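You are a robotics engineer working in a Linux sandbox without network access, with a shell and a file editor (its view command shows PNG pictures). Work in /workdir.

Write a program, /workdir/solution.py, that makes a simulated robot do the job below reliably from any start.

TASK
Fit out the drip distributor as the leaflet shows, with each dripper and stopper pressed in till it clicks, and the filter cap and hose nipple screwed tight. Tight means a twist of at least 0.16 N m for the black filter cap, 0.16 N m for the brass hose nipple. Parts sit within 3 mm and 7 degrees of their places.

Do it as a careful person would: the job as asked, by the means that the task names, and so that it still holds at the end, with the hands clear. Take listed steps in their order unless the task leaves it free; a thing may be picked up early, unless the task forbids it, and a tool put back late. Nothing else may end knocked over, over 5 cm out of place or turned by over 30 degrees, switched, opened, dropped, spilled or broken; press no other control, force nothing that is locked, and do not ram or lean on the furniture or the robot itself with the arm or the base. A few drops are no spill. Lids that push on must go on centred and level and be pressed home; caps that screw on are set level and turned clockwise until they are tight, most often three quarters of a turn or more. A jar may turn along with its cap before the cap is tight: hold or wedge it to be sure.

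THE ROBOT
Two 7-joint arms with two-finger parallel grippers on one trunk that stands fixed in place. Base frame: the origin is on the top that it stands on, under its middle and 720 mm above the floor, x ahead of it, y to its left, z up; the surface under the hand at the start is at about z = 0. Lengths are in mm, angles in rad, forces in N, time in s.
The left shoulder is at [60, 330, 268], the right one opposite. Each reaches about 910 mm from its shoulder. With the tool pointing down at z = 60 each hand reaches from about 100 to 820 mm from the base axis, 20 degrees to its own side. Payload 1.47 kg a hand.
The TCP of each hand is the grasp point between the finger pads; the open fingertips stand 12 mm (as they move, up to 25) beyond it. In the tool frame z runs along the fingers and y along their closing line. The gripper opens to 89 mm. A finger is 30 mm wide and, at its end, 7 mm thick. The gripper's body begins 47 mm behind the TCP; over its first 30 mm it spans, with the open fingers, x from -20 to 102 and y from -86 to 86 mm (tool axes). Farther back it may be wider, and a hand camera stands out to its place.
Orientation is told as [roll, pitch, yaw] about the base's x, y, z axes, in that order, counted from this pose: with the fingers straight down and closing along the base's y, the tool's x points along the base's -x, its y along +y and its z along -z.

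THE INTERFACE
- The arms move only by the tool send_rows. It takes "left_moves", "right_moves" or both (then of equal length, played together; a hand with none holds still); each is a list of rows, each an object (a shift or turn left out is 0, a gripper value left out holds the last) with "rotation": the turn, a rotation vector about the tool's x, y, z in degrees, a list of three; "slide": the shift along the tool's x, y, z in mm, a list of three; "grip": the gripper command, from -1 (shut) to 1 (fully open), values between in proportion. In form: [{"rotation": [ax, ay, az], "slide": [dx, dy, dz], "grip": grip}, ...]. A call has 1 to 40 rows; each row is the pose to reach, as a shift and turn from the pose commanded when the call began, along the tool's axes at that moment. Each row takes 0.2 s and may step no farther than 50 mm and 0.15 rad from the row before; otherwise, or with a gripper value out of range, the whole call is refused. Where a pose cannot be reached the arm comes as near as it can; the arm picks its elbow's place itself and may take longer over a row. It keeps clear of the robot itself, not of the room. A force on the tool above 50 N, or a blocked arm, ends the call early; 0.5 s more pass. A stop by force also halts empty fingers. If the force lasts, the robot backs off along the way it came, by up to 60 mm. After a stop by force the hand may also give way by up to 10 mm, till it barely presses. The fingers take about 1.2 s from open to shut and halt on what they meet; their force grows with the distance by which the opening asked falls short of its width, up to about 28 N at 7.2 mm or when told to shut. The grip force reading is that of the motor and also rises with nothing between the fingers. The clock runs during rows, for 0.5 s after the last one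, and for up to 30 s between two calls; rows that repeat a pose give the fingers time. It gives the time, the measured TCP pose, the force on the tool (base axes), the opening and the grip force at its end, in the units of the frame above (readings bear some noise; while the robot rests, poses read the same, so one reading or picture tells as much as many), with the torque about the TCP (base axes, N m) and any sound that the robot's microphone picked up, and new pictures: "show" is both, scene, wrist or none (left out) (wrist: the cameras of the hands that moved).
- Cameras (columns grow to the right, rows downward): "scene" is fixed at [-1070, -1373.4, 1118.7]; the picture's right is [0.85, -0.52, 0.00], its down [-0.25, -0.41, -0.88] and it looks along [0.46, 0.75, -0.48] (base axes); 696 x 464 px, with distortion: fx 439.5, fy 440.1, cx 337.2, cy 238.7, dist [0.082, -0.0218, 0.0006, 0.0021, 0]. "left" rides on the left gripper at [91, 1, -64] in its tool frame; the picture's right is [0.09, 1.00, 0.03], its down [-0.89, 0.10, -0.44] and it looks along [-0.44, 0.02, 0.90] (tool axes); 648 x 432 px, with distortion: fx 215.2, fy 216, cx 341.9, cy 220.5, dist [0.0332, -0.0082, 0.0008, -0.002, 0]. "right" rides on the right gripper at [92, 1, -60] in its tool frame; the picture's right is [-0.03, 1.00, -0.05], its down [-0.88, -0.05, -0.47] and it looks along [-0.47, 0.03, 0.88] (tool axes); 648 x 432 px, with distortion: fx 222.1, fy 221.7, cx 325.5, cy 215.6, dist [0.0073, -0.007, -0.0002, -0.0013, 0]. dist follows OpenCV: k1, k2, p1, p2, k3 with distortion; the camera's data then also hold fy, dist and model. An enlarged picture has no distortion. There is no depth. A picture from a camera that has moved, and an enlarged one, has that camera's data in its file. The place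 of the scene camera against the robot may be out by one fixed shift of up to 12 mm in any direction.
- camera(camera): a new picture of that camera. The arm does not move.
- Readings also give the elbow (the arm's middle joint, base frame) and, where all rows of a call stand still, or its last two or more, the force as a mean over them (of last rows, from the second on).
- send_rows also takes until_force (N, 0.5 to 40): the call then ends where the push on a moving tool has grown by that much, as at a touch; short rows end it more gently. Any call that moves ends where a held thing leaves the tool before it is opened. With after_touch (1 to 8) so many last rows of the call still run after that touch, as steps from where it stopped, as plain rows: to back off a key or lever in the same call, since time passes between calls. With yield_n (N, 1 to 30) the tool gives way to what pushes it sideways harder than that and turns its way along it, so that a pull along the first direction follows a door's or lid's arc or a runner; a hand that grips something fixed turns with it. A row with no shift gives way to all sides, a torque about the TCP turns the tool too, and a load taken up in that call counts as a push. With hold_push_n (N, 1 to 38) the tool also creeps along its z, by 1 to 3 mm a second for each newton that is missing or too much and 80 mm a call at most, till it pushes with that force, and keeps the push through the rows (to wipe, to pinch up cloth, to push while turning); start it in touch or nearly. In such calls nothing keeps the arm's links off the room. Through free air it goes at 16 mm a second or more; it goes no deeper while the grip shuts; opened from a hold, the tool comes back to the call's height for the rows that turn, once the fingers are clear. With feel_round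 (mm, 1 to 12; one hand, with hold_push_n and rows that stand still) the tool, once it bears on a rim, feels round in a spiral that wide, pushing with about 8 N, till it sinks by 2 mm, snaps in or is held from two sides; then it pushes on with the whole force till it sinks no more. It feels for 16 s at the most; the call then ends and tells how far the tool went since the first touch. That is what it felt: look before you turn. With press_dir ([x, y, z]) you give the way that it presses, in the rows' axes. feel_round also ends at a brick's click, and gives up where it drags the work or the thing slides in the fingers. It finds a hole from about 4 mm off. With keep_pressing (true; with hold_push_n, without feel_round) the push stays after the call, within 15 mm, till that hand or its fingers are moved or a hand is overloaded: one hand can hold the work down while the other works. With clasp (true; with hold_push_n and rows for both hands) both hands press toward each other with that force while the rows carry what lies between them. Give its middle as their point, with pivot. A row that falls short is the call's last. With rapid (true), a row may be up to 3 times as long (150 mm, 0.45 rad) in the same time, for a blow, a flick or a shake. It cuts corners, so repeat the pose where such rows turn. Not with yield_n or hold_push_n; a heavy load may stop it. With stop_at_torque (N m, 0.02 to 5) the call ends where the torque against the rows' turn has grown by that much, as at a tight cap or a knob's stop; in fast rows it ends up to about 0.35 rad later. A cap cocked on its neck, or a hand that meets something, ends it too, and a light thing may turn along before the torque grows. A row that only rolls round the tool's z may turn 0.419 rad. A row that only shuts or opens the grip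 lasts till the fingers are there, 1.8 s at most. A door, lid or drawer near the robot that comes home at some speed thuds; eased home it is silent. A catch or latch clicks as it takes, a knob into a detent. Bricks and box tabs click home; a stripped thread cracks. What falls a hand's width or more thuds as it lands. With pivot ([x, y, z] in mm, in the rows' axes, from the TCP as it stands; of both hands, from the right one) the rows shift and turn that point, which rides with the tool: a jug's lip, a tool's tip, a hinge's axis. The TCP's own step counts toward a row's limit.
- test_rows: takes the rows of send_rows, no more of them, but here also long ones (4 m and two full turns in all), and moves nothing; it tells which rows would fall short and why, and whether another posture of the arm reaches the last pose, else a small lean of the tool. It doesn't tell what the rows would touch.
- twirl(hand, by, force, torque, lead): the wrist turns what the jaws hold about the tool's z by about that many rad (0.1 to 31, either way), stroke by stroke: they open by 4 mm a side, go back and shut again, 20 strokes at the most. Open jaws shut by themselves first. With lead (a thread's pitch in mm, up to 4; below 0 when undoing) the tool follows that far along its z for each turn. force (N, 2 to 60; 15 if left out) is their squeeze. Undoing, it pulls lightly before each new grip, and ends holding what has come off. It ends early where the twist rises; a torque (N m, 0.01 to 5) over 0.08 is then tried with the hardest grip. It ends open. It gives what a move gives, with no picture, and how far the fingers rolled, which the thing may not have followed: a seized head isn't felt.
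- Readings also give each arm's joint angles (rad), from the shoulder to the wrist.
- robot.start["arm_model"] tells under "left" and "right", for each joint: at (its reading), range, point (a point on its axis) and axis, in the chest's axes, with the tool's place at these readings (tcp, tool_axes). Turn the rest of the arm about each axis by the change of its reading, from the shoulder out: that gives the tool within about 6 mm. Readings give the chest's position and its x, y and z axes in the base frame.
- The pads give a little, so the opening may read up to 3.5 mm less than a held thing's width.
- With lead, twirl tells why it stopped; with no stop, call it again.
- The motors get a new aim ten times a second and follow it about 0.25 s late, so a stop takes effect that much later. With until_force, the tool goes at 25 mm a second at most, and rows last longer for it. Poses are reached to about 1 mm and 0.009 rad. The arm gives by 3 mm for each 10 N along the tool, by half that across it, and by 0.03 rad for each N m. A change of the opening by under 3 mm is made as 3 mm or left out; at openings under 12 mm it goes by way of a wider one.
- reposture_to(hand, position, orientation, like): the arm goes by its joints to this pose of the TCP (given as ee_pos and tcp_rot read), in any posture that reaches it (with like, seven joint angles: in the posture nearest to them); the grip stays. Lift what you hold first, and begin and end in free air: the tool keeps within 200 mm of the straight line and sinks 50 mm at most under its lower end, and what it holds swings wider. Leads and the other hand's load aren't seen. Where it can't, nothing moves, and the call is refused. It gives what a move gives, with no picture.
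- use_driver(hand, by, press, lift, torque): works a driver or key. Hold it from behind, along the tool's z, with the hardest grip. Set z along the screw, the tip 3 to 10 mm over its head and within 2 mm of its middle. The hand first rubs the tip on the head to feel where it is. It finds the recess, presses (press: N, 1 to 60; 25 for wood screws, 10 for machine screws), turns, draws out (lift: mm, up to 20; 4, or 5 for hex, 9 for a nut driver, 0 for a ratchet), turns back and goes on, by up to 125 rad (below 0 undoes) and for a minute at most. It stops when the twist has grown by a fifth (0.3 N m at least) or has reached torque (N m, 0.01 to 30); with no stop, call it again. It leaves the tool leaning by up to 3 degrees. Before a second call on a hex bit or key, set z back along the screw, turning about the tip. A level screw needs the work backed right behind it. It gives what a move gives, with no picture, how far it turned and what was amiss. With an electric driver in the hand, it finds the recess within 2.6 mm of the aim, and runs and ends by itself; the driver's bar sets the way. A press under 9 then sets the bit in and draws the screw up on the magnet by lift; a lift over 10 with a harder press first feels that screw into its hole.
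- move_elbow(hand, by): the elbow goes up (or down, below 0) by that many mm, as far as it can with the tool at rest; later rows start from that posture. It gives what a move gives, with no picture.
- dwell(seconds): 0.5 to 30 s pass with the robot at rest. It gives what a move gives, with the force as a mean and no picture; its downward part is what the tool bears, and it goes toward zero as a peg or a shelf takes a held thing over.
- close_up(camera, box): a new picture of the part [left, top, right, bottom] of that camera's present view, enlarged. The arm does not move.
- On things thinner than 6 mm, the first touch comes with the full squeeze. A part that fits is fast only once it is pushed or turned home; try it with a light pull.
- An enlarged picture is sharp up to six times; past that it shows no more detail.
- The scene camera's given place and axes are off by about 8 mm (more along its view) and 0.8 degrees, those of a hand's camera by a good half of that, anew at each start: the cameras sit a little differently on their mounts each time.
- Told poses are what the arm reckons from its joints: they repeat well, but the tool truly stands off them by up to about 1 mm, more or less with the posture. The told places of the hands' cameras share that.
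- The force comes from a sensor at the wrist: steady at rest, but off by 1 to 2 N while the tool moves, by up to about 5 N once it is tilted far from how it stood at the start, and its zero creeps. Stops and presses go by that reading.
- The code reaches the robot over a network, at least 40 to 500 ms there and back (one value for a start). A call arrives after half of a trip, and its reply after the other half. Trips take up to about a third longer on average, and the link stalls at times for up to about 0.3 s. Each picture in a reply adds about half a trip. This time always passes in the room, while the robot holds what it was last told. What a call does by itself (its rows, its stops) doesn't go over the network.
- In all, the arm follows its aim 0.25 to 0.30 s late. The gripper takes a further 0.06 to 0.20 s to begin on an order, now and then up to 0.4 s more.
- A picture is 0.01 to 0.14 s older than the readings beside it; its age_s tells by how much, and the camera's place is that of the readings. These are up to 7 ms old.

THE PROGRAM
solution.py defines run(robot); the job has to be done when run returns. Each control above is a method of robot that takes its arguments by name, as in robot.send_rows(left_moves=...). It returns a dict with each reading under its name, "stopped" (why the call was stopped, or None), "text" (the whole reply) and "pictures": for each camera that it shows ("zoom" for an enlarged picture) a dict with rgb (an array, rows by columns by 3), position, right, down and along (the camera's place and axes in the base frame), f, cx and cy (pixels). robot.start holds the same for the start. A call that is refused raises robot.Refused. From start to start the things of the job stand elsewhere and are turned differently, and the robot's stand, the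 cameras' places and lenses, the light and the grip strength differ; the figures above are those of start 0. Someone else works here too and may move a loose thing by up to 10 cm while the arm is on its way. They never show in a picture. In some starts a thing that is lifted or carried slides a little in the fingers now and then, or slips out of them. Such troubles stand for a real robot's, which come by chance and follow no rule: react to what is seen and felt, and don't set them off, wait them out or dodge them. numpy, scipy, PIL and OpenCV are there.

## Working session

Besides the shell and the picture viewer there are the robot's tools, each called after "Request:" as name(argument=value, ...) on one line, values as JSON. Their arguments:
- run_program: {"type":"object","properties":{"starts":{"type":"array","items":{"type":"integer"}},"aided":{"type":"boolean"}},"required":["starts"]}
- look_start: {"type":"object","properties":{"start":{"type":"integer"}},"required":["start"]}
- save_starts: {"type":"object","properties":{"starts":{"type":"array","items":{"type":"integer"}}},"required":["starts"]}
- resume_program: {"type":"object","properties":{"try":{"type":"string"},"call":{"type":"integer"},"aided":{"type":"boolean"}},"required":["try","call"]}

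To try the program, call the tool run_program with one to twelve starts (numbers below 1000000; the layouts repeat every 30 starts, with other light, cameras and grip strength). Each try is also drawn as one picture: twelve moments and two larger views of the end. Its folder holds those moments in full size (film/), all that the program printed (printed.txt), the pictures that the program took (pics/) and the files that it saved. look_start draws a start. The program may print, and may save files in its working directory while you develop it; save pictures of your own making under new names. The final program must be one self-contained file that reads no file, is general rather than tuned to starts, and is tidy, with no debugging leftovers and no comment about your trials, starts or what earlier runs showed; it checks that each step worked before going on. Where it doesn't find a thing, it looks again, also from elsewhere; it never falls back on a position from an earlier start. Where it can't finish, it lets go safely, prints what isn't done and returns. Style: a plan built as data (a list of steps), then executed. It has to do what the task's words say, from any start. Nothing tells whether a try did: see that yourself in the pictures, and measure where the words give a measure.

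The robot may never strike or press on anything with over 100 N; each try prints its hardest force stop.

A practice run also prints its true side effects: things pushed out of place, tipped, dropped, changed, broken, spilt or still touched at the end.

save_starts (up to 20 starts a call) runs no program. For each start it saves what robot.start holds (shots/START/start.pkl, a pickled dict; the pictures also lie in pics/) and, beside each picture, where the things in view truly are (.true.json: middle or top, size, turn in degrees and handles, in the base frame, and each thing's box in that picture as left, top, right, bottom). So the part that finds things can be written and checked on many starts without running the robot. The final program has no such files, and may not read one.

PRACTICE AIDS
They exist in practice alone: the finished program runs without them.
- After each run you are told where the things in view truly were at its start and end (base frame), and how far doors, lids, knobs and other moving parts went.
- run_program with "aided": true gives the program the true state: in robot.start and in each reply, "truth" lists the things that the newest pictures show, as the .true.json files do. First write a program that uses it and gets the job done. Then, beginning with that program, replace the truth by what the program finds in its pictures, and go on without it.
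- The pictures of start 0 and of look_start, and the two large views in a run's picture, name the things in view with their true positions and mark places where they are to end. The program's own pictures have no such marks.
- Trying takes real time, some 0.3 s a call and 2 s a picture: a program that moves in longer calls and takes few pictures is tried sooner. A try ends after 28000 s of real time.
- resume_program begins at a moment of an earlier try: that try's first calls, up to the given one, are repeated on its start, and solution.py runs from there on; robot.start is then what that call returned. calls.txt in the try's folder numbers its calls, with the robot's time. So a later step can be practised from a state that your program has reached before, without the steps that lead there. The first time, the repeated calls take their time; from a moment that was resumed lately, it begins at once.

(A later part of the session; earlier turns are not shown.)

```bash
cd /workdir && cat src/40_parts.py src/60_survey.py src/65_find.py src/70_grasp.py
```

```text
# ---------------------------------------------------------------- the loose parts

@dataclass(frozen=True)
class Kind:
    """A kind of part.  Its z points up when it is fitted, and z = 0 is then level with the rim."""
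    name: str
    pieces: tuple           # convex pieces, the bulkiest first
    tint: object            # from red, green and blue: high on the part, low on the table
    contrast: float         # how much that tint stands out, at least
    waist: tuple            # where the pads take it: from z, to z, radius
    tilts: tuple            # the elevations of its axis to look for

    @property
    def foot(self):
        return float(np.vstack(self.pieces)[:, 2].min())

    @property
    def head(self):
        return float(np.vstack(self.pieces)[:, 2].max())

    def placed(self, middle, axis, scale, match=0.0):
        return Body(self.pieces, frame_along(axis, middle), scale, match).moved_to(middle)


def gaudy(red, green):
    return 2 * np.maximum(0, abs(red - green) - 0.25)


STEM = lathe((-10, 2.8), (-8.8, 4), (0, 4))
DRIPPER = (lathe((0, 9.2), (0.8, 10), (13.1, 10), (14, 9.1)), STEM,
           lathe((14, 2.8), (18.8, 2.8), (23, 1.9)))
ANY_TILT = (0, -39, 31, 67, 90, -65, -90)

RED = Kind("red dripper", DRIPPER, lambda r, g, b: r - g - abs(g - b) / 2, 0.3, (0.5, 13.5, 10), ANY_TILT)
GREEN = replace(RED, name="green dripper", tint=lambda r, g, b: g - np.maximum(r, b), contrast=0.15)
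BLUE = replace(RED, name="blue dripper", tint=lambda r, g, b: b - (r + g) / 2)
WHITE = Kind("white stopper", (lathe((0, 8), (13, 8), (14, 7)), STEM),
             lambda r, g, b: b - gaudy(r, g), 0.16, (0.3, 13.5, 8), ANY_TILT)
NIPPLE = Kind("hose nipple", (lathe((0, 14), (13, 14), sides=6), lathe((-12, 6.9), (-10.8, 8), (0, 8)),
                              lathe((13, 8), (31.2, 8), (33, 6.7))),
              lambda r, g, b: g - b, 0.15, (0, 13, 14), (0, 30, -20, 90, -90))
FILTER = Kind("mesh filter", (lathe((-34.5, 11), (-33.5, 12.1), (18.5, 12.1), (19.5, 11)),),
              lambda r, g, b: b + 3 * np.maximum(g - b, 0) - 3 * gaudy(r, g), 0.15, (-30, 18.5, 12), (90, 0))
CAP = Kind("filter cap", (lathe((-12, 21.5), (24.3, 21.5), (26, 20.3)),),
           lambda r, g, b: b - 1.4 * r - gaudy(r, g), 0.07, (-10, 24, 21.5), (90, 0))


def resting(body, level):
    """The body on a level; a lone corner of a hexagon does not bear it."""
    heights = np.sort(body.vertices[:, 2])
    return replace(body, frame=shifted(body.frame, UP * (level - min(heights[2], heights[0] + 1.9))))


def stands_out(kind, body, view):
    """By how much the part's tint is higher just inside its outline than just outside."""
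    marks, tint = body.outline(view), kind.tint(*cv2.split(shades(view)))
    if not len(marks.pixels):
        return 0.0
    steps = view.pixels_per_mm(body.middle) * np.array([[-3.0], [2.0]])
    inside, outside = sample(tint, marks.pixels[:, None] + steps * marks.normals[:, None]).T
    return float(np.median(inside - outside))


def colour_sight(view, hidden):
    return view, blurred(view.rgb, 1.0), hidden


def identify(kind, zooms, near, scale, table):
    """The part that two enlarged pictures show near a place, or None."""
    first, second = zooms
    guesses = [kind.placed(near, direction(heading, tilt), scale) for tilt in kind.tilts
               for heading in range(0, 360, 360 if abs(tilt) == 90 else 30 if abs(tilt) > 60 else 15)]
    paired = []
    ranked = sorted(search(first, kind.tint, guesses, 22, 0.9), key=lambda body: -merit(kind, body, [first]))
    for one in ranked[:10]:
        for two in search(second, kind.tint, [one], 14, 0.9):
            rays = [view.bearings(view.project(body.middle[None])) for view, body in zip(zooms, (one, two))]
            (middle,), (miss,) = crossing(first, rays[0], second, rays[1])
            paired.append(replace(one.moved_to(middle), match=one.match + two.match - 10 * abs(miss)))
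    sights, fits = [colour_sight(view, ~unhidden(view)) for view in zooms], []
    for body in sorted(paired, key=lambda body: -merit(kind, body, zooms))[:4]:
        body = refine(body, sights, (4, 4, 4, 15, 15, 15, 0))
        height = body.middle[2] - resting(body, table).middle[2]
        if body.match > 0.68 and -8 < height < 60 and max(stands_out(kind, body, v) for v in zooms) > kind.contrast:
            usual = abs(elevation_of(body.axis) - kind.tilts[0]) < 8 and height < 7
            if usual:
                body = kind.placed(body.middle, direction(heading_of(body.axis), kind.tilts[0]), scale, body.match)
            if usual or height < 2:
                body = replace(refine(resting(body, table), sights[:1], (3, 3, 0, 0, 0, 3, 0)), match=body.match)
            fits.append(body)
    return max(fits, key=lambda body: merit(kind, body, zooms), default=None)


def merit(kind, body, views):
    usual = abs(elevation_of(body.axis) - kind.tilts[0]) < 8
    return body.match + 0.06 * usual + nozzle_evidence(body, views)


def nozzle_evidence(body, views):
    """A dripper's stem is coloured and its nozzle black, which tells them apart end on."""
    if body.pieces is not DRIPPER:
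        return 0.0
    votes = []
    for view in views:
        way = np.sign(body.axis @ (view.pose[:3, 3] - body.middle))
        rings = body.point([lathe((6.5 + 15.5 * way, 1)), lathe((7 + 7 * way, 7.5))])
        end, face = np.median(sample(view.rgb, view.project(rings)).max(axis=2), axis=1)
        votes.append(way * np.sign(0.7 * face - end))
    return 0.1 * np.mean(votes)


def sighted(kind, view, expected, freedom, reach, variants=(), level=False, screened=False):
    """A part measured again in one enlarged picture, or None if it is not about where expected.

    The freedom is given with z along the line of sight and y along the fingers' closing line,
    or for a part that keeps its level in the base's axes."""
    sight = unit(expected.middle - view.pose[:3, 3])
    across = unit(np.cross(view.tool[:3, 1], sight))
    axes = np.eye(3) if level else np.column_stack([across, np.cross(sight, across), sight])
    hidden = hand_mask(view, view.opening, 1.2) & ~hand_mask(view, view.opening, -1.2) | screened
    starts = [expected] + search(view, kind.tint, [expected, *variants], reach, 0.6, hidden)[:2]
    if level:
        starts = [body.moved_to(view.on_level(view.project(body.middle), expected.middle[2])) for body in starts]
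    fits = [refine(body, [colour_sight(view, hidden)], freedom, (2.0, 1.0, 0.5), axes) for body in starts]
    best = max(fits, key=lambda body: body.match - 0.025 * norm(body.vertices - expected.vertices).max())
    return best if best.match > 0.55 else None


def likely_places(kind, views, room, scale, fallen=False):
    """Scores and places where the views show a patch of the part's tint and size."""
    usual = resting(kind.placed(np.zeros(3), direction(0, kind.tilts[0]), scale), room.table)
    level = usual.middle[2] if kind.tilts[0] == 0 else usual.vertices[:, 2].max()
    radius = scale * (kind.waist[2] if kind.tilts[0] else 0.33 * (kind.head - kind.foot))
    around = np.array([direction(heading) for heading in range(0, 360, 15)])
    on_block = room.solid[::2, ::2] > 26
    on_table = (morphed(room.loose, cv2.MORPH_OPEN, 31) < 12) & ~room.stands
    for lift, possible, weight in ((4, on_table & ~on_block, 1.0), (38, on_block, 0.5))[:1 + fallen]:
        tint = overlay(views, (kind.tint(*cv2.split(shades(view))) for view in views), level + lift)
        blob = blurred(tint, 0.4 * radius / MAP_STEP) - blurred(tint, 1.2 * radius / MAP_STEP)
        peaks = room.grid[(blob == ndimage.maximum_filter(blob, 9)) & (blob > kind.contrast / 12) & possible]
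        inside, outside = (map_at(tint, peaks[:, None] + share * radius * around)
                           for share in (max(0.5, radius / 28), 1.75))
        for peak, within, without in zip(peaks, inside, outside):
            score = np.percentile(within, 25) - np.percentile(without, 75)
            if score > kind.contrast / 3 and -90 < peak[0] < 600:
                yield weight * score, peak + UP * (usual.middle[2] + lift)


# ---------------------------------------------------------------- looking round

FIRST_LOOKS = ((330, 330, 0), (400, 70, -10), (170, 70, -120), (330, 500, 40))  # x, y, heading
SURVEY_HEIGHT = 480.0
STAND = (lathe((14, 65)), slab((-95, -50), (-42, 42), 55), slab((-86, 81), (-65.5, 65.5), 0))


class Bench:
    """Both arms, and what they have seen of the table."""

    def __init__(self, robot):
        self.room, readings = Room(), dict(robot.start)
        self.arms = left, right = [Arm(robot, side, readings, self.room) for side in ("left", "right")]
        left.other, right.other = right, left
        self.views, self.distributor = [], None
        self.room.set_heights(TALLEST * ~(self.room.near(left.base, 210) | self.room.near(right.base, 210)))
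        for arm in self.arms:
            self.room.solids += [arm.base + piece for piece in STAND]
            self.room.stands |= footprint(arm.base + np.vstack(STAND), MAP_STEP)

    def use(self, arm):
        """Give one arm the room by parking the other."""
        arm.other.travel(arm.other.rest)
        return arm

    def first_looks(self):
        """Pictures from high over anything that may stand on the table."""
        for arm in self.arms:
            arm.move(shifted(arm.tool, UP * max(0.0, 400 - arm.tool[2, 3])), 40)
            arm.grip(FULL_OPENING)
        order = sorted(self.arms, key=lambda arm: -arm.outward * arm.tool[1, 3])
        for arm, looks in zip(order * 2, [FIRST_LOOKS[:1]] * 2 + [FIRST_LOOKS[1:]] * 2):
            for x, y, heading in looks:
                eye = np.array([x, y * arm.outward, SURVEY_HEIGHT])
                arm.travel_to_any([arm.looking(eye, heading * arm.outward)])
                self.views.append(arm.settled().look())

    def chart(self):
        """Calibrate the cameras and map the table from the pictures taken so far."""
        for arm in self.arms:
            calibrate([view for view in self.views if view.mount is arm.mount])
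        self.room.table = table_height(self.views)
        self.room.set_heights(carve_heights(self.views, self.room.table))
        self.distributor = spot_distributor(self.views, self.room.table)

    def choose_rests(self):
        """An idle arm waits high up, turned well aside if the work is on its side."""
        for arm in self.arms:
            wanted = 110 if arm.outward * self.distributor.frame[1, 3] > -100 else 35
            headings = arm.outward * np.array([10, 35, 70, 110])
            postures, index = arm.chain.solve(np.array([
                pose(attitude(h), arm.base + 330 * direction(h) + UP * 440) for h in headings]))
            cost = (np.abs(np.abs(headings[index]) - wanted) / 20 + arm.chain.strain(postures)
                    + np.abs(postures[:, 4]) + np.maximum(0, 25 - arm.clearance(postures)))
            arm.rest = postures[cost.argmin()]

    def look_at(self, point, eye, earlier=(), favourite=None):
        """Bring the handier arm's camera near `eye`, with an open view of a point; gives the arm."""
        offers = []
        for arm in sorted(self.arms, key=lambda arm: (arm is not favourite, norm(arm.base - eye))):
            if not offers or offers[0][0] > 3:
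                cost, posture = arm.viewpoint(point, eye, earlier)
                offers.append((cost + 2 * len(offers), posture, arm))
        _, posture, arm = min(offers, key=lambda offer: offer[0])
        if posture is None:
            raise Trouble("neither camera gets a view of the place")
        self.use(arm).travel(posture)
        if arm.opening < FULL_OPENING - 3:
            arm.grip(FULL_OPENING)
        return arm.settled()

    def sweep(self, height=400.0, shift=0.0):
        """Pictures of the table all round the distributor."""
        views = []
        for x, y in ((380, 400), (120, 400), (120, 60), (420, 130), (420, -150), (400, -430), (120, -330)):
            point = np.array([x, self.distributor.frame[1, 3] + y + shift, self.room.table])
            with suppress(Trouble):
                views.append(self.look_at(point, point + UP * height).look())
        return views

    def measure_distributor(self):
        """Find the distributor and the rack beside it exactly, from three places."""
        rough, arm, zooms, rack_zooms = self.distributor, None, [], []
        for along in (40, -170, 170):
            arm = self.look_at(rough.point([0, along / 2, 40]), rough.point([50, along, 310]),
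                               [view.pose[:3, 3] for view in zooms], arm)
            self.views.append(arm.look())
            zooms.append(arm.close_up(rough.point([0, 48, 50]), 320))
            rack_zooms.append(arm.close_up(rough.point([15, -190, 17]), 280))
        found = fit_holes(rough, zooms, 30, range(-8, 9, 2), range(-12, 13, 3))
        if found.match < 0.4:
            raise Trouble("the distributor's ports were not found")
        rack = Body(RACK_HOLES, pose(found.frame[:3, :3], found.point([15, -190, 0])), found.scale)
        rack = fit_holes(rack, rack_zooms[1::-1], 60, range(-16, 17, 2), (0,))
        self.distributor = found
        self.room.table = (self.room.table + found.frame[2, 3]) / 2
        self.room.carved = carve_heights(self.views, self.room.table)
        self.room.add_solid(replace(found, pieces=HOUSING))
        if rack.match > 0.3:
            self.room.add_solid(replace(rack, pieces=RACK))

    def survey(self):
        self.first_looks()
        self.chart()
        self.choose_rests()
        self.views += self.sweep()
        self.chart()
        self.measure_distributor()

    def inspect(self, point, span):
        """Enlarged and plain pictures of a place, from two sides."""
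        arm, zooms, views = None, [], []
        for aside in (0, 85):
            eye = point + UP * 235 + aside * self.distributor.frame[:3, 0]
            arm = self.look_at(point, eye, [view.pose[:3, 3] for view in views], arm)
            views.append(arm.look())
            zooms.append(arm.close_up(point, span))
        return zooms, views


class Finder:
    """Keeps the places where loose parts may lie, and goes to look at them."""

    def __init__(self, bench):
        self.bench, self.leads, self.checked = bench, {}, []

    def leads_for(self, kind):
        if kind.name not in self.leads:
            self.leads[kind.name] = []
            self.gather(kind, self.bench.views, fallen=False)
        return self.leads[kind.name]

    def gather(self, kind, views, around=None, fallen=True):
        """Add the leads that some pictures give, near the kit or within a hand's view of a point."""
        bench, leads = self.bench, self.leads_for(kind)
        for score, place in likely_places(kind, views, bench.room, bench.distributor.scale, fallen):
            if around is None:
                score *= 1 if abs(place[1] - bench.distributor.frame[1, 3]) < 520 else 0.3
            elif norm(place - around) > 260:
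                continue
            known = self.checked + [other for _, other in leads]
            if all(norm((place - other)[:2]) > 14 for other in known):
                leads.append((score, place))

    def expect(self, kind, place):
        self.leads_for(kind).append((np.inf, place))

    def examine(self, kind, place):
        bench, leads = self.bench, self.leads_for(kind)
        self.checked.append(place)
        zooms, views = bench.inspect(place, 80 + 20 * (kind.tilts[0] == 90))
        part = identify(kind, zooms, place, bench.distributor.scale, bench.room.table)
        if part is None or any(norm(bench.room.fitted[:, :3] - part.middle) < 12):
            self.gather(kind, views, place)
            return None
        leads.append((kind.contrast, place))
        leads[:] = [lead for lead in leads if norm((lead[1] - part.middle)[:2]) > 16]
        return part

    def find(self, kind):
        """A loose part of a kind, measured exactly; the table is searched anew if need be."""
        leads = self.leads_for(kind)
        for sweep in (None, (380, 0), (300, 130), (400, -560), (400, 560)):
            self.checked = []
            if sweep:
                leads.clear()
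                self.gather(kind, self.bench.sweep(*sweep) or self.bench.views)
            for _ in range(10):
                leads.sort(key=lambda lead: lead[0])
                with suppress(Trouble):
                    part = self.examine(kind, leads.pop()[1]) if leads else None
                    if part:
                        return part
        raise Failure(f"no loose {kind.name} was found")


# ---------------------------------------------------------------- choosing grasps

HOVER = 55.0
ROLLS = np.array([pose(turn(UP * angle)) for angle in np.radians(range(0, 360, 15))])
TAKING = ((16, 0.0), (10, 0.5), (6, 1.5))  # how far the jaws open beyond the part, and at what cost
LEAVING = ((9, 0.0), (5, 1.0))


@dataclass
class Grasps:
    """Poses of the tool in a part's axes, each with a cost, that all close to one width."""
    width: float
    tools: np.ndarray
    costs: np.ndarray


@dataclass
class Stance:
    """How a hand holds a part at some place, with the arm's posture while it hovers over it."""
    cost: float
    arm: Arm = None
    tool: np.ndarray = None
    width: float = 0.0
    opening: float = 0.0
    posture: np.ndarray = None
    body: Body = None
    direct: bool = True


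def side_grasps(kind, scale, leans):
    """Grasps across the part's waist; `leans` are those of the tool once the part is upright."""
    low, high, radius = np.array(kind.waist) * scale
    line, tip, found = np.arange(low, high, 0.5)[:, None] * UP, fingertip(2 * radius), []
    for lean, across, deep in itertools.product(leans, range(-15, 16, 3), (0.5, 2, 3.5, 5, 7, 10, 14)):
        rotation = attitude(0, lean)
        tool = pose(rotation, UP * (high - 6) - rotation @ [across, 0, tip - deep])
        x, _, z = to_local(tool, line).T
        touch = 0.5 * np.sum((np.abs(x) < 14) & (z < tip - 2))
        if touch >= 3.5:
            found.append((tool, 20 / touch + abs(lean) / 100 + abs(across) / 30))
    return Grasps(2 * radius, *map(np.array, zip(*found)))


def skew_grasps(kind, scale, skew):
    """Grasps that close at a slant to the part's axis, for one whose sides are out of reach."""
    vertices, closing, found = np.vstack(kind.pieces) * scale, direction(90, skew), []
    ends = vertices[np.argsort(vertices @ closing)[[0, -1]]] * [0, 1, 1]
    width = (ends[1] - ends[0]) @ closing
    slippery = 3 * np.arccos(min(1.0, width / norm(ends[1] - ends[0])))
    for side, lean, across, deep in itertools.product((0, 180), range(10, 360, 20), (-8, -4, 0, 4, 8), (2, 4.5)):
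        rotation = turn([np.radians(skew), 0, 0]) @ attitude(side, lean)
        x, y, z = (ends @ rotation).T
        if np.ptp(x) / 2 + abs(across) < 13:
            origin = [x.mean() - across, y.mean(), z.max() + deep - fingertip(width)]
            found.append((pose(rotation, rotation @ origin), 3 + slippery + 3 / deep + abs(across) / 15))
    return Grasps(width, *map(np.array, zip(*found)))


def box_points(boxes, spacing, faces):
    """Points that lie on so many faces of a box, for boxes and their mirror images in y."""
    points = []
    for low, high in boxes:
        grid = np.array(list(itertools.product(*(
            np.linspace(a, b, int((b - a) / spacing) + 2) for a, b in zip(low, high)))))
        points.append(grid[((grid == low) | (grid == high)).sum(axis=1) >= faces])
    return np.vstack(points + [half * [1, -1, 1] for half in points])


def crowding(arm, body, tools, width, plays):
    """For each tool pose at a part: how tight it is for the hand, and the best opening."""
    room, camera = arm.room, arm.camera[:3, 3]
    others = ~room.around(body, 13)
    costs, openings = np.full(len(tools), np.inf), np.zeros(len(tools))
    corners = box_points(hand_boxes(width + plays[-1][0], camera), 999, 3)
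    left = np.flatnonzero(tools[:, 2, 2] < -0.25)
    left = left[room.headroom(room.solid, tools[left], corners) > 0.8]
    bulk = box_points(hand_boxes(width + plays[0][0], camera)[3:], 15, 1)
    spare = room.headroom(room.margined * others, tools[left], bulk)
    left, spare = left[spare > 5], spare[spare > 5]
    for play, price in plays:
        boxes = hand_boxes(width + play, camera)[:3]
        boxes[:, 0, 1], boxes[0, 1, 2] = width / 2, fingertip(width)
        solid, loose = (room.headroom(heights, tools[left], box_points(boxes, 3, 2))
                        for heights in (room.solid, room.loose * others))
        cost = (price + np.where(solid > 0.8, np.maximum(0, 2 - solid), np.inf)
                + np.where(loose < 0, 1.5 - loose / 10, 0) + np.maximum(0, 20 - spare) / 15)
        better = cost < costs[left]
        costs[left[better]], openings[left[better]] = cost[better], width + play
    for tool in room.missed:
        alike = np.abs(tools[:, :3, 1] @ tool[:3, 1]) * (tools[:, :3, 2] @ tool[:3, 2]) > 0.95
        costs += 2 * alike * (norm(tools[:, :3, 3] - tool[:3, 3]) < 20)
    for tool in arm.barred:
        alike = (tools[:, :3, :3] * tool[:3, :3]).sum(axis=(1, 2)) * (norm(tools[:, :3, 3] - tool[:3, 3]) < 30)
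        costs += np.where(alike > 2.97, np.inf, 0.7 * (alike > 2.8))
    return costs + 2 * np.abs(tools[:, 2, 1]), openings


def stances(arm, body, grasps, plays):
    """The best stance at a part for each grasp that has one, by the grasp's index."""
    frame = frame_along(body.axis, body.frame[:3, 3])
    tools = (frame @ ROLLS @ grasps.tools[:, None]).reshape(-1, 4, 4)
    costs, openings = crowding(arm, body, tools, grasps.width, plays)
    free = np.argsort(costs)[:np.isfinite(costs).sum()]
    _, samples, groups = np.unique(np.round(tools[free, :3, :2] * 50).astype(int).reshape(-1, 6),
                                   axis=0, return_index=True, return_inverse=True)
    options = {"opening": grasps.width + 10, "with_hand": False, "parked": True}
    postures, index = arm.postures_for(tools[free[samples]], 5, **options)
    if not len(index):
        return {}
    hovers, good = arm.chain.follow(pose(position=UP * HOVER) @ tools[free[samples[index]]], postures)
    gap = np.minimum(arm.clearance(postures, **options), arm.clearance(hovers, **options))
    effort = (np.maximum(arm.chain.strain(postures), arm.chain.strain(hovers))
              + np.maximum(0, 25 - gap) / 12 + 0.15 * np.abs(hovers - arm.posture).max(axis=1))
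    best = {}
    for i in np.flatnonzero(good & (gap > 5)):
        for j in free[groups.ravel() == index[i]]:
            grasp, cost = j // len(ROLLS), costs[j] + effort[i]
            if grasp not in best or cost < best[grasp].cost:
                best[grasp] = Stance(cost, arm, tools[j], grasps.width, openings[j], hovers[i], body)
    return best


def offers_for(arms, goal, grasps):
    """For each arm, those grasps with which it can put a part at a goal, with that cost added."""
    for arm in arms:
        leaving = stances(arm, goal, grasps, LEAVING)
        if leaving:
            costs = grasps.costs[list(leaving)] + [stance.cost for stance in leaving.values()]
            yield arm, Grasps(grasps.width, grasps.tools[list(leaving)], costs)


def best_stance(offers, body, plays=TAKING):
    """The cheapest stance at a part, from pairs of an arm and its grasps."""
    return min((replace(stance, cost=stance.cost + grasps.costs[i]) for arm, grasps in offers
                for i, stance in stances(arm, body, grasps, plays).items()),
               key=lambda stance: stance.cost, default=Stance(np.inf))
```

```bash
cd /workdir && cat src/10_kin.py src/27_shape.py src/35_room.py; cat dev/mk.sh dev/sub.py dev/log.py dev/ins.py
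```

```text
# ---------------------------------------------------------------- the robot's shape

FULL_OPENING = 88.8
FINGER_HALF_WIDTH = 15.0
MAST = np.array([[0, 0, 25, 52], [40, 0, 85, 38], [-50, 0, 85, 42], [-130, 0, 850, 85]]
                + [[15 - 0.27 * h, 0, 100 + h, 26] for h in range(0, 700, 40)], float)


def fingertip(opening):
    """How far the fingertips stand beyond the TCP; they swing on links of 55 mm."""
    return np.sqrt(55.0 ** 2 - (opening / 2 - 8.9) ** 2) - 30.0


def hand_boxes(opening, camera):
    """The hand as boxes (low corner, high corner) in tool axes, for the half with y >= 0."""
    y, tip, (cx, _, cz) = opening / 2, fingertip(opening), camera
    return np.array([
        [[-15, y, tip - 42], [15, y + 6.5, tip]],
        [[-9, y, tip - 45], [9, y + 13, tip - 8]],
        [[-15, y, -47], [15, y + 15, tip - 40]],
        [[-8, y, -50], [8, y + 30, tip - 48]],
        [[-8, y, -70], [8, y + 48, tip - 60]],
        [[-24, 0, -80], [33, 52, -46]],
        [[-38, 0, -180], [38, 54, -80]],
        [[-58, 0, -120], [-30, 19, -78]],
        [[30, 0, -128], [cx, 12, cz - 25]],
        [[cx - 22, 0, cz - 40], [cx + 10, 25, cz - 2]],
        [[cx, 0, cz - 40], [cx + 20, 25, cz - 14]],
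        [[-42, 0, -290], [42, 42, -180]]])


def hand_balls(opening, camera):
    """The hand as balls (x, y, z, radius) in tool axes."""
    y, tip, (cx, cy, cz) = opening / 2, fingertip(opening), camera
    half = [[0, y + 4, tip - 14, 19], [0, y + 6, tip - 38, 18], [0, y + 30, tip - 66, 18],
            [4, 22, -78, 38], [0, 18, -122, 42]]
    rest = [[-40, 0, -99, 29], [cx, cy, cz - 20, 30], [55, 0, -112, 15],
            [0, 0, -165, 44], [0, 0, -205, 44], [0, 0, -248, 46]]
    return np.array(half + [[x, -y, z, r] for x, y, z, r in half] + rest, float)


def ball_gap(a, b):
    """Least gap between two sets of balls, for each posture in a batch."""
    p, q = a[..., :3], np.swapaxes(b[..., :3], -1, -2)
    apart = np.sqrt(np.abs((p * p).sum(-1, keepdims=True) + (q * q).sum(-2, keepdims=True) - 2 * p @ q))
    return (apart - a[..., :, None, 3] - b[..., None, :, 3]).min(axis=(-1, -2))


class Chain:
    """Kinematics of one arm, for batches of postures."""

    def __init__(self, start, side):
        model = start["arm_model"][side]
        chest = pose(np.array(start["chest axes"]).T, start["chest position"])
        self.zero = np.array(model["at"])
        self.low, self.high = np.array(model["range"]).T
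        self.points = to_base(chest, np.array(model["point"]))
        self.axes = unit(np.array(model["axis"]) @ chest[:3, :3].T)
        self.tool = chest @ pose(np.array(model["tool_axes"]).T, model["tcp"])
        self.cross = np.cross(np.eye(3), self.axes[:, None])
        self.column = np.array([[*self.points[0, :2], z, 58 if z < 160 else 54] for z in range(20, 270, 40)])
        self.upright_seeds, self.swung_seeds = self._seeds(0.2), self._seeds(1.5)

    def _seeds(self, swing):
        """Random postures with the elbow swung aside by no more than that, and their index."""
        seeds = np.random.default_rng(0).uniform([-2.4, -1.3, -swing, 0.6, -2.9, -1.5, 0],
                                                 [2.4, 1.5, swing, 3.1, 2.9, 2.9, 0], (40000, 7))
        keys = [self._key(self.forward(some)[0]) for some in np.split(seeds, 20)]
        return seeds, cKDTree(np.vstack(keys))

    @staticmethod
    def _key(tools):
        return np.hstack([tools[:, :3, 3] / 200 - 1.2 * tools[:, :3, 2], tools[:, :3, 2]])

    def forward(self, postures):
        """Tool poses, joint points and joint axes."""
        angles = (np.atleast_2d(postures) - self.zero)[..., None, None]
        rotation, shift, points, axes = np.eye(3)[None], np.zeros((len(angles), 3)), [], []
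        for i, cross in enumerate(self.cross):
            points.append(rotation @ self.points[i] + shift)
            rotation = rotation @ (np.eye(3) + np.sin(angles[:, i]) * cross
                                   + (1 - np.cos(angles[:, i])) * (cross @ cross))
            shift = points[-1] - rotation @ self.points[i]
            axes.append(rotation @ self.axes[i])
        motion = np.tile(np.eye(4), (len(angles), 1, 1))
        motion[:, :3, :3], motion[:, :3, 3] = rotation, shift
        return motion @ self.tool, np.stack(points, 1), np.stack(axes, 1)

    def follow(self, tools, postures, rounds=10, settle=0):
        """Postures near the given ones that reach the tool poses, and which of them do."""
        postures = np.array(postures, float)
        for step in range(rounds):
            now, points, axes = self.forward(postures)
            twist = np.cross(now[:, :3, :3], tools[:, :3, :3], axis=1).sum(axis=2) / 2
            error = np.hstack([(tools[:, :3, 3] - now[:, :3, 3]) / 300, twist])
            lever = now[:, None, :3, 3] - points
            jac_t = np.concatenate([np.cross(axes, lever) / 300, axes], axis=2)
            jac = jac_t.transpose(0, 2, 1)
            pull = np.zeros_like(postures)
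            if step < settle:
                pull = np.clip(postures, self.low + 0.4, self.high - 0.4) - postures
                pull[:, 2] = np.clip(-0.2 * postures[:, 2], -0.07, 0.07)
            wanted = error[..., None] - jac @ pull[..., None]
            move = (jac_t @ np.linalg.solve(jac @ jac_t + 1e-3 * np.eye(6), wanted))[..., 0] + pull
            postures += move / np.maximum(1, np.abs(move).max(axis=1, keepdims=True) / 0.5)
        facing = (now[:, :3, :3] * tools[:, :3, :3]).sum(axis=(1, 2)) > 2.9
        return postures, (norm(error) < 2e-3) & facing & (self.slack(postures) > 0.1)

    def solve(self, tools):
        """Distinct postures for a batch of tool poses, with the index of the pose of each."""
        postures, index = self._solve(tools, *self.upright_seeds)
        hard = np.setdiff1d(np.arange(len(tools)), index[self.slack(postures) > 0.35])
        if not len(hard):
            return postures, index
        more, which = self._solve(tools[hard], *self.swung_seeds)
        return np.vstack([postures, more]), np.concatenate([index, hard[which]])

    def _solve(self, tools, seeds, tree, tries=5):
        nearest = tree.query(self._key(tools), tries)[1].ravel()
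        index = np.repeat(np.arange(len(tools)), tries)
        postures, tools = seeds[nearest], tools[index]
        now, _, axes = self.forward(postures)
        have, want = now[:, :3, 0], tools[:, :3, 0]
        postures[:, 6] = np.arctan2((np.cross(have, want) * axes[:, 6]).sum(1), (have * want).sum(1))
        postures, _ = self.follow(tools, postures, rounds=5)
        postures = (postures + np.pi) % (2 * np.pi) - np.pi
        postures, good = self.follow(tools, postures, rounds=12, settle=8)
        postures, index = postures[good], index[good]
        first = np.unique(np.column_stack([index, np.round(postures[:, 4:] / 1.5)]), axis=0,
                          return_index=True)[1]
        return postures[first], index[first]

    def slack(self, postures):
        return np.minimum(postures - self.low, self.high - postures).min(axis=-1)

    def strain(self, postures):
        """How awkward postures are: near a joint's end, stretched, twisted or wrist in line."""
        return (6 * np.maximum(0, 0.45 - self.slack(postures)) + np.abs(postures[:, 2])
                + 6 * np.maximum(0, 1.0 - postures[:, 3])
                + 4 * np.maximum(0, 0.4 - np.abs(postures[:, 5])))

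    def balls(self, postures, hand):
        """Balls round the upper arm, the forearm with the wrist, and the hand."""
        tools, points, axes = self.forward(postures)
        shoulder, top, elbow, wrist = (points[:, i] for i in (1, 2, 3, 5))
        root = wrist + axes[:, 4] * ((elbow - wrist) * axes[:, 4]).sum(1, keepdims=True)
        motor = shoulder + 85 * axes[:, 1]
        upper = [(shoulder + 40 * axes[:, 1], 50)]
        upper += [(motor + t * (top - motor), 50) for t in np.linspace(0, 1, 6)]
        upper += [(elbow + side * axes[:, 3], 52) for side in (-50, 50)]
        fore = [(root + t * (wrist - root), 46) for t in np.linspace(0, 0.87, 8)]
        fore += [(wrist + side * axes[:, 5], 38) for side in (-38, 0, 38)]

        def stack(balls):
            return np.stack([np.column_stack([c, np.full(len(c), r)]) for c, r in balls], axis=1)

        held = [(tools[:, :3, :3] @ ball[:3] + tools[:, :3, 3], ball[3]) for ball in hand]
        return stack(upper), stack(fore), stack(held)


# ---------------------------------------------------------------- shapes and their places

def lathe(*rings, sides=32, at=(0.0, 0.0)):
    """The corners of a convex turned piece, from rings of (height, radius)."""
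    angles = (np.arange(sides) + 0.5) * 2 * np.pi / sides
    return np.array([[at[0] + r * np.cos(a), at[1] + r * np.sin(a), z]
                     for z, r in rings for a in angles])


def slab(xs, ys, top):
    return np.array([[x, y, top] for x in xs for y in ys], float)


@dataclass(frozen=True)
class Body:
    """Convex pieces at a place and a size; `match` tells how well pictures bear that out."""
    pieces: tuple
    frame: np.ndarray
    scale: float
    match: float = 0.0

    def point(self, local):
        return to_base(self.frame, np.asarray(local, float) * self.scale)

    @property
    def axis(self):
        return self.frame[:3, 2]

    @property
    def vertices(self):
        return self.point(np.vstack(self.pieces))

    @property
    def middle(self):
        return self.point(self.pieces[0].mean(axis=0))

    def changed(self, values):
        """Shifted (mm), turned about its middle (degrees) and grown (percent) by seven values."""
        spin, gain = turn(np.radians(values[3:6])), 1 + values[6] / 100
        origin = self.middle + values[:3] + gain * spin @ (self.frame[:3, 3] - self.middle)
        return replace(self, frame=pose(spin @ self.frame[:3, :3], origin), scale=self.scale * gain)

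    def moved_to(self, middle):
        return replace(self, frame=shifted(self.frame, middle - self.middle))

    def outline(self, view, hidden=None):
        """Marks round the silhouette, without those on hidden pixels."""
        vertices, found = self.vertices, []
        groups = np.split(np.arange(len(vertices)), np.cumsum([len(p) for p in self.pieces])[:-1])
        covered = np.zeros(view.rgb.shape[:2], np.uint8) if hidden is None else hidden.astype(np.uint8)
        for group in groups:
            fill_hull(covered, view.project(vertices[group]))
            marks = hull_marks(view, vertices, group, 3.0)
            found.append((marks.ends, marks.share, marks.normals, marks.pixels))
        marks = Marks(view, *map(np.concatenate, zip(*found)))
        column, row = np.round(marks.pixels + 2.5 * marks.normals).astype(int).T
        return marks.only(covered[row, column] == 0)


def doubled(vectors):
    """Vectors with their angle doubled, so that opposite ones agree."""
    x, y = vectors[..., 0], vectors[..., 1]
    return np.stack([x * x - y * y, 2 * x * y], axis=-1)


def slopes(tint, colours):
    """At each pixel, which way the tint falls and along which line any colour changes."""
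    rise = np.stack(np.gradient(blurred(np.dstack([tint, colours]), 1.2), axis=(1, 0)), axis=-1)
    fall, edge = -rise[:, :, 0], doubled(rise[:, :, 1:]).mean(axis=2)
    return np.dstack([fall / (norm(fall)[..., None] + 0.012), edge / (norm(edge)[..., None] + 1.5e-4)])


def search(view, tint, guesses, reach, grain, hidden=None):
    """The guesses, each shifted across the view to where its outline fits; best first."""
    density = view.pixels_per_mm(guesses[0].middle)
    shrink = min(1.0, 1.2 / (grain * density))
    reach, colours = int(reach * density * shrink) + 1, shades(view)
    falls = slopes(*(cv2.resize(image, None, fx=shrink, fy=shrink, interpolation=cv2.INTER_AREA)
                     for image in (tint(*cv2.split(colours)), colours)))
    if hidden is not None:
        falls *= cv2.resize(np.float32(~hidden), falls.shape[1::-1])[..., None]
    falls = np.pad(falls, ((reach, reach + 2), (reach, reach + 2), (0, 0)))
    found = []
    for guess in guesses:
        marks = guess.outline(view, hidden)
        if len(marks.pixels) < 12:
            continue
        spots = np.round((marks.pixels + 0.5) * shrink - 0.5).astype(int)
        (left, top), (right, bottom) = spots.min(axis=0), spots.max(axis=0) + 1
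        stencil = np.zeros((bottom - top, right - left, 4), np.float32)
        np.add.at(stencil, (spots[:, 1] - top, spots[:, 0] - left),
                  np.hstack([marks.normals, doubled(marks.normals)]) / (2 * len(spots)))
        window = falls[top:bottom + 2 * reach, left:right + 2 * reach]
        _, score, _, shift = cv2.minMaxLoc(cv2.matchTemplate(window, stencil, cv2.TM_CCORR))
        pixel = view.project(guess.middle) + (np.array(shift) - reach) / shrink
        ray = view.bearings(pixel)
        middle = to_base(view.pose, ray * to_local(view.pose, guess.middle)[2] / ray[2])
        found.append(replace(guess.moved_to(middle), match=score))
    return sorted(found, key=lambda body: -body.match)


def refine(guess, sights, freedom, reaches=(2.0, 1.2, 0.6), axes=np.eye(3)):
    """Fit a body to sights of (view, image, hidden pixels), within a freedom for each value.

    Each view may also drift a little, since the arm does not know its pose exactly."""
    spread = np.diag(freedom)[np.array(freedom) > 0] @ block_diag(axes.T, axes.T, 1)

    def unpack(values):
        drifts = values[len(spread):].reshape(-1, 3)
        return guess.changed(values[:len(spread)] @ spread), 0.3 * (drifts - drifts.mean(axis=0))

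    def misfits(values):
        body, drifts = unpack(values)
        vertices = body.vertices
        return [(marks, marks.misfit(vertices + drifts[i]), density) for i, marks, density in edges]

    def residuals(values):
        return np.concatenate([values] + [
            marks.strength * softened(misfit / density, reach / 4) * 60 / np.sqrt(len(misfit))
            for marks, misfit, density in misfits(values)])

    values = np.zeros(len(spread) + 3 * max(1, len(sights)))
    for reach in reaches:
        (body, drifts), edges = unpack(values), []
        for i, (view, image, hidden) in enumerate(sights):
            marks = body.moved_to(body.middle + drifts[i]).outline(view, hidden)
            density = view.pixels_per_mm(body.middle)
            if len(marks.pixels) >= 10:
                edges.append((i, marks.snap(image, max(3, round(reach * density))), density))
        if not edges:
            return replace(guess, match=0.0)
        values = minimise(residuals, values)
    return replace(unpack(values)[0], match=np.mean([
        np.mean((np.abs(misfit) < 0.8 + 0.2 * density) & (marks.strength > 0.25))
        for marks, misfit, density in misfits(values)]))


def shades(view):
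    """Logarithms of the colours, relative to the picture's usual colour."""
    logs = np.log(blurred(view.rgb, 0.8) + 12)
    return logs - np.median(logs[::4, ::4].reshape(-1, 3), axis=0)


def darkness(red, green, blue):
    return -(red + green + blue) / 3


# ---------------------------------------------------------------- the distributor and the rack

@dataclass(frozen=True)
class Seat:
    """An upright tube on the distributor, in its axes: x away from the robot, y to the filter."""
    x: float
    y: float
    top: float
    bore: float
    wall: float

    def rim(self, radius):
        return lathe((self.top, radius), at=(self.x, self.y))


SEATS = {f"{row} port {number}": Seat(x, 115.0 - 46 * number, 51.6, 4.0, 7.8)
         for row, x in (("back", 23.0), ("front", -23.0)) for number in (1, 2, 3, 4)}
SEATS["well"] = Seat(15.2, 132.0, 62.6, 12.6, 17.0)
SEATS["inlet"] = Seat(-30.7, 164.9, 48.6, 8.15, 13.0)
BORES = tuple(seat.rim(seat.bore) for seat in SEATS.values())
HOUSING = (slab((-50.5, 41), (-92, 96), 40), slab((-50.5, 41), (96, 184), 28),
           slab((-64, 55), (-107, 201), 12.5), lathe((51, 21), at=(15.2, 132.0)),
           *(seat.rim(seat.wall) for seat in SEATS.values()))
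RACK_HOLES = tuple(lathe((17, 4.9), at=(x, y)) for x in (-66, -22, 22, 66) for y in (-23, 23))
RACK = (slab((-87.7, 87.7), (-44.5, 44.5), 17),)


def overlay(views, images, level):
    """The images laid on a level of the map: at each place their median, 0 where unseen."""
    flats = (laid_flat(view, image, level, widest=1.0) for view, image in zip(views, images))
    layers = np.array([np.where(shown, layer, np.nan).astype(np.float16) for layer, shown in flats])
    layers.sort(axis=0)
    count = np.isfinite(layers).sum(axis=0, keepdims=True)
    middle = [np.take_along_axis(layers, index, 0)[0] for index in (count // 2, (count - 1) // 2)]
    return np.nan_to_num(middle).mean(axis=0, dtype=np.float32)


def spot_distributor(views, table):
    """The distributor's rough place: a long dark grey block with light all round it."""
    grey = (np.clip(np.minimum(-c[..., 0], 4 * (c[..., 2] - c[..., 0])), 0, 0.35)
            for c in map(shades, views))
    dark, best = overlay(views, grey, table + 32), (-np.inf, None)
    grid, near = level_grid(MAP_LOW, MAP_HIGH, MAP_STEP, table), level_grid((-180,) * 2, (181,) * 2, 2)
    on_table = (np.abs(grid[..., 0] - 290) < 190) & (np.abs(grid[..., 1]) < 680)
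    for yaw in range(-32, 33, 4):
        spin = turn(UP * np.radians(yaw))
        outside = (np.abs(near @ spin)[..., :2] - [46, 138]).max(axis=2)
        inner, outer = outside < -4, (outside > 8) & (outside < 26)
        score = cv2.filter2D(dark, -1, inner / inner.sum() - outer / outer.sum()) * on_table
        if score.max() > best[0]:
            middle = grid.reshape(-1, 3)[score.argmax()]
            best = score.max(), pose(spin, middle - spin @ [-5, 46, 0])
    return Body(BORES, best[1], 1.0)


def fit_holes(guess, views, reach, yaws, growths):
    """The exact place of a level thing with dark holes, from a rough one."""
    for _ in range(2):
        guesses = [guess.changed(np.array([0, 0, growth / 100 * guess.pieces[0][0, 2], 0, 0, yaw, growth]))
                   for yaw in yaws for growth in growths]
        guess = (search(views[0], darkness, guesses, reach, 1.3) or [guess])[0]
        reach, yaws, growths = 5, (-1, -0.5, 0, 0.5, 1), (-1, 0, 1)
    sights = [(view, -blurred(brightness(view), 0.8), ~unhidden(view))
              for view in views if view.shows(guess.vertices).mean() > 0.5]
    return refine(guess, sights, (5, 5, 3, 0, 0, 2, 2), (3.0, 1.5, 0.7))


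def footprint(points, step):
    """The cells of a map with this step that the convex hull of some points covers."""
    mask = np.zeros(((MAP_HIGH - MAP_LOW) / step).astype(int), np.uint8)
    fill_hull(mask, ((points[:, :2] - MAP_LOW) / step)[:, ::-1])
    return mask > 0


def map_at(image, points):
    """The values of a map, of any step, under some points."""
    size = np.array(image.shape[:2])
    cells = np.clip((points[..., :2] - MAP_LOW) * size / (MAP_HIGH - MAP_LOW) + 0.5, 0, size - 1)
    return image[cells[..., 0].astype(int), cells[..., 1].astype(int)]


def distance_to(mask, step):
    return np.minimum(cv2.distanceTransform((~mask).astype(np.uint8), cv2.DIST_L2, 5), 999) * step


class Room:
    """Heights over the table: exact for the known solids, generous for all loose things."""
    LEVELS = np.array([*range(0, 120, 6), *range(120, 320, 14)], np.float32)

    def __init__(self):
        self.table, self.solids = 0.0, []
        self.fitted = np.zeros((0, 4))  # balls round the parts that are in place
        self.missed = []                # tool poses at which a grasp has failed
        self.grid = level_grid(MAP_LOW, MAP_HIGH, MAP_STEP)
        self.stands = np.zeros(self.grid.shape[:2], bool)
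        self.carved = self.loose = self.solid = self.margined = self.distances = None

    def set_heights(self, carved):
        """Take over a carved map, less what the known solids account for."""
        solid = np.zeros((MAP_HIGH - MAP_LOW).astype(int), np.float32)
        for points in self.solids:
            cells = footprint(points, 1)
            solid[cells] = np.maximum(solid[cells], points[:, 2].max() - self.table)
        apart = distance_to(solid[::2, ::2] > 0, MAP_STEP)
        self.carved, self.solid = carved, morphed(solid, cv2.MORPH_DILATE, 3)
        self.loose = with_leaflets(np.minimum(carved, (20 + 2 * apart) * (apart > 5)))
        everything = np.maximum(self.loose, self.solid[::2, ::2])
        self.margined = morphed(everything, cv2.MORPH_DILATE, 7)
        coarse = morphed(everything, cv2.MORPH_DILATE, 3)[::2, ::2]
        self.distances = np.dstack([distance_to(coarse > level, 2 * MAP_STEP)
                                    for level in [-1, *self.LEVELS[:-1]]])

    def near(self, point, radius):
        return norm(self.grid[..., :2] - point[:2]) < radius

    def add_solid(self, body):
        self.solids += [body.point(piece) for piece in body.pieces]
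        self.set_heights(self.carved)

    def mark(self, body, present):
        """Note that a loose part now lies at a place, or no longer does."""
        height = body.vertices[:, 2].max() - self.table + 3 if present else 0
        self.set_heights(np.where(self.around(body, 3 if present else 13), np.float32(height), self.carved))

    def headroom(self, heights, tools, points):
        """For each tool pose, how far the lowest of some points in tool axes is over a map."""
        found = [np.zeros(0)]
        for first in range(0, len(tools), 100):
            some = tools[first:first + 100]
            placed = points @ some[:, :3, :3].transpose(0, 2, 1) + some[:, None, :3, 3]
            found.append((placed[..., 2] - map_at(heights, placed)).min(axis=1))
        return np.concatenate(found) - self.table

    def around(self, body, margin):
        return distance_to(footprint(body.vertices, MAP_STEP), MAP_STEP) < margin

    def screened(self, view, point):
        """The pixels at which a known solid is nearer to the camera than a point."""
        eye = view.pose[:3, 3]
        pixels = np.dstack(np.meshgrid(*(np.arange(3, size, 6) for size in view.size)))
        rays, hidden = view.bearings(pixels) @ view.pose[:3, :3].T, False
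        for distance in norm(point - eye) - np.arange(4, 70, 1.5):
            points = eye + distance * rays
            hidden |= map_at(self.solid, points) > np.maximum(1, points[..., 2] - self.table)
        return cv2.resize(np.float32(hidden), tuple(view.size)) > 0.1

    def ball_gap(self, balls):
        above = np.maximum(0, balls[..., 2:3] - self.table - self.LEVELS)
        gaps = np.hypot(map_at(self.distances, balls), above).min(axis=-1) - balls[..., 3]
        return gaps.min(axis=-1)


cd /workdir; cat src/*.py dev/raw.py dev/cache.py dev/log.py $@ > solution.py; python -m py_compile solution.py
for f in runs/*/cache.pkl; do [ -e $f ] && n=${f#*_start} && mv $f cache/${n%/*}.pkl; done; true
def sub(f,a,b,c=1):
    f='/workdir/src/'+f if not f.startswith('dev') else '/workdir/'+f
    import glob
    f=glob.glob(f+'*')[0]
    s=open(f).read(); assert a in s,(f,a); open(f,'w').write(s.replace(a,b,c))
def cut(f,a,b,new):
    import glob
    f=glob.glob('/workdir/src/'+f+'*')[0]; s=open(f).read(); i=s.index(a); j=s.index(b,i+1) if b else len(s)
    open(f,'w').write(s[:i]+new+s[j:])
import traceback,functools
LOGF=open('log.txt','w',buffering=1); PICS=[]; CLK=[0]
def log(*a): print(f'{CLK[0]:.0f}',*[np.round(x,2) if isinstance(x,(float,np.floating)) else x for x in a],file=LOGF)
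def wrap(owner,name,after):
    f=owner[name] if isinstance(owner,dict) else getattr(owner,name)
    def g(*a,**k):
        r=f(*a,**k); after(r,*a,**k); return r
    owner.__setitem__(name,g) if isinstance(owner,dict) else setattr(owner,name,g)
def _ti(s,m): Exception.__init__(s,m); log('TROUBLE',m[:150])
Trouble.__init__=_ti
def _c(r,a,c,**k):
    CLK[0]=r.get('clock',CLK[0])
    if r.get('heard'): log('  HEARD',r['heard'],c)
    if c=='twirl': log('  twirl',a.tool[:3,3],round(heading_of(a.tool[:3,0])),[l[:200] for l in r['text'].split('\n') if not l.startswith(('left_','right_','chest','clock'))])
    if r.get('stopped') and not any(w in r['stopped'] for w in('as was asked','sank')): log('  STOP',c,r['stopped'][:130],a.read('contact_force'))
wrap(Arm,'call',_c)
NP=[0]
def pic(v,tag,*bodies):
    im=(255*(v.rgb[:,:,::-1]/255.)**.7).astype('uint8').copy()
    for b,c in zip(bodies,((0,255,0),(0,0,255))):
        if b is not None:
            for p in b.outline(v).pixels[::2]: cv2.circle(im,tuple(np.round(p).astype(int).tolist()),1,c,-1)
    NP[0]+=1; cv2.imwrite(f'd{NP[0]:03d}_{CLK[0]:.0f}_{tag}.jpg',im)
def desc(b): return 'None' if b is None else f'{b.middle} h{heading_of(b.axis):.0f} e{elevation_of(b.axis):.0f} m{b.match:.2f}'
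def keep(tag,*a): pickle.dump(raw([(x.frame,x.scale) if isinstance(x,Body) else x for x in a]),open(f'k{NP[0]:03d}_{tag}.pkl','wb'))
def _id(r,k,Z,near,sc,tb): pic(Z[0],'id',r); log('identify',k.name,near,desc(r),f'#{NP[0]}'); (r is None or r.match<.75) and keep('id',k.name,Z,near,sc,tb)
wrap(globals(),'identify',_id)
def _si(r,k,v,g,fr,reach,G=(),level=False,screened=False):
    axes=np.eye(3) if level else v.tool[:3,:3]; tag='hover' if level else 'hand' if len(G)>1 else 'check'; pic(v,tag,r,g); keep(tag,k.name,v,g,axes)
    log(' ',tag,None if r is None else f'{(r.middle-g.middle)@axes} {np.degrees(np.cross(g.axis,r.axis))@axes} m{r.match:.2f} s{stands_out(k,r,v):.2f}',f'#{NP[0]}')
wrap(globals(),'sighted',_si)
def _ch(s,h,k,p,*a):
    if s.arm: x=p.axis@s.tool[:3,:3]; log(' choose',s.arm.side,s.cost,'direct' if s.direct else 'rough',f'phi{np.degrees(np.arctan2(x[0],-x[2])):.0f} skew{np.degrees(np.arcsin(x[1])):.0f} play{s.opening-s.width:.0f}')
wrap(Handler,'choose',_ch)
wrap(Handler,'take',lambda r,h,k,s:log('  took',s.arm.opening-s.width))
wrap(Handler,'lay_down',lambda r,h,o:log('  laid'))
LAST=[None]; wrap(Arm,'close_up',lambda r,*a:LAST.__setitem__(0,r))
def _se(r,h,s,g): b=replace(h.bench.distributor,pieces=(s.rim(s.bore),)); pic(LAST[0],'seat',b.moved_to(b.middle+r.middle-g.middle),b); log('  seat',r.middle-g.middle,f'#{NP[0]}')
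wrap(Handler,'seat_as_seen',_se)
wrap(Arm,'feel',lambda r,a,t,f,*x:r and log('  touch',f,a.tool[:3,3]-t[:3,3]))
wrap(Arm,'push_down',lambda r,a,f,n,**k:log('  push',f,k,a.tool[:3,3],a.read('contact_force'),r.get(f'the {a.side} tool went since the first touch')))
_sv=Bench.survey
def survey(B):
    if not cached(B,B.arms[0].robot):
        _sv(B); R=B.room
        pickle.dump(dict(f=B.arms[0].robot.start['pictures']['left']['f'],z=R.table,solids=R.solids,carved=R.carved.astype(np.uint16),d=(B.distributor.frame,B.distributor.scale),views=raw(B.views),rest=[a.rest for a in B.arms],mc=[a.mount.correction for a in B.arms],start={k:v for k,v in B.arms[0].robot.start.items() if k!='truth'}),open('cache.pkl','wb'))
    log('surveyed',B.distributor.frame[:3,3],B.distributor.scale,B.room.table)
Bench.survey=survey
_co=Fitter.carry_out
def co(F,s): log('STEP',s); return _co(F,s)
Fitter.carry_out=co
wrap(Fitter,'height_by_touch',lambda r,*a:log('  height',r[1]))
wrap(Handler,'let_go',lambda r,h,o:None)
_run=run
def run(robot):
    _run(robot); import resource; log('END',resource.getrusage(0).ru_maxrss//1024,'MB',time.process_time())
wrap(Fitter,'over',lambda r,*a:log('  over',r[0].side,round(heading_of(r[1][:3,0])),round(elevation_of(r[1][:3,0]))))
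wrap(Arm,'reaches',lambda r,a,t:r or log('  barred',a.side,t[:3,3]))
wrap(Arm,'wriggle_down',lambda r,a,*x:log('  wriggled',a.tool[:3,3],a.read('contact_force')))
import sys,glob,re
for d in sorted(glob.glob('/workdir/runs/'+sys.argv[1])):
    out=[]
    for l in open(d+'/log.txt'):
        w=l.split(None,1)[1].strip()
        if w.startswith('STEP'): out.append(l.split()[0]+' '+' '.join(w.split()[1:3]))
        elif not out: continue
        elif w.startswith('choose'): p=w.split(); out[-1]+=f' |{p[1][0]} {p[3][0]}{p[4][3:]}'+(' '+p[5] if abs(int(p[5][4:]))>3 else '')
        elif w.startswith('barred'): out[-1]+=' B'
        elif w.startswith('laid'): out[-1]+=' laid'
        elif w.startswith('hand') and len(sys.argv)>2: out[-1]+=' h'+re.sub(r' +',' ',w[4:w.find(' m')])
        elif w.startswith('touch 4'): out[-1]+=' t'+w.strip(']').split()[-1]
        elif w.startswith('push') and 'feel_round' in w: out[-1]+=' FR'+w[w.rfind('['):].replace(' ','')
        elif w.startswith('push'): out[-1]+=' p'+w.split()[1]
        elif w.startswith('HEARD'): out[-1]+=' '+w.split()[1]
        elif w.startswith('height'): out[-1]+=' H'+w.split()[1]
        elif w.startswith('twirl'): out[-1]+=' tw'
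        elif w.startswith('identify') and 'None' in w: out[-1]+=' ?'
        elif w.startswith('TROUBLE'): out[-1]+=' R' if 'no way there' in w else ' <'+w[8:48]+'>'
        elif w.startswith('STOP') and 'twirl' not in w: out[-1]+=' STOP'
        elif w.startswith('END'): out.append(l.strip())
    print(d.split('/')[-1]); print('\n'.join(' '+o[:330] for o in out))
```

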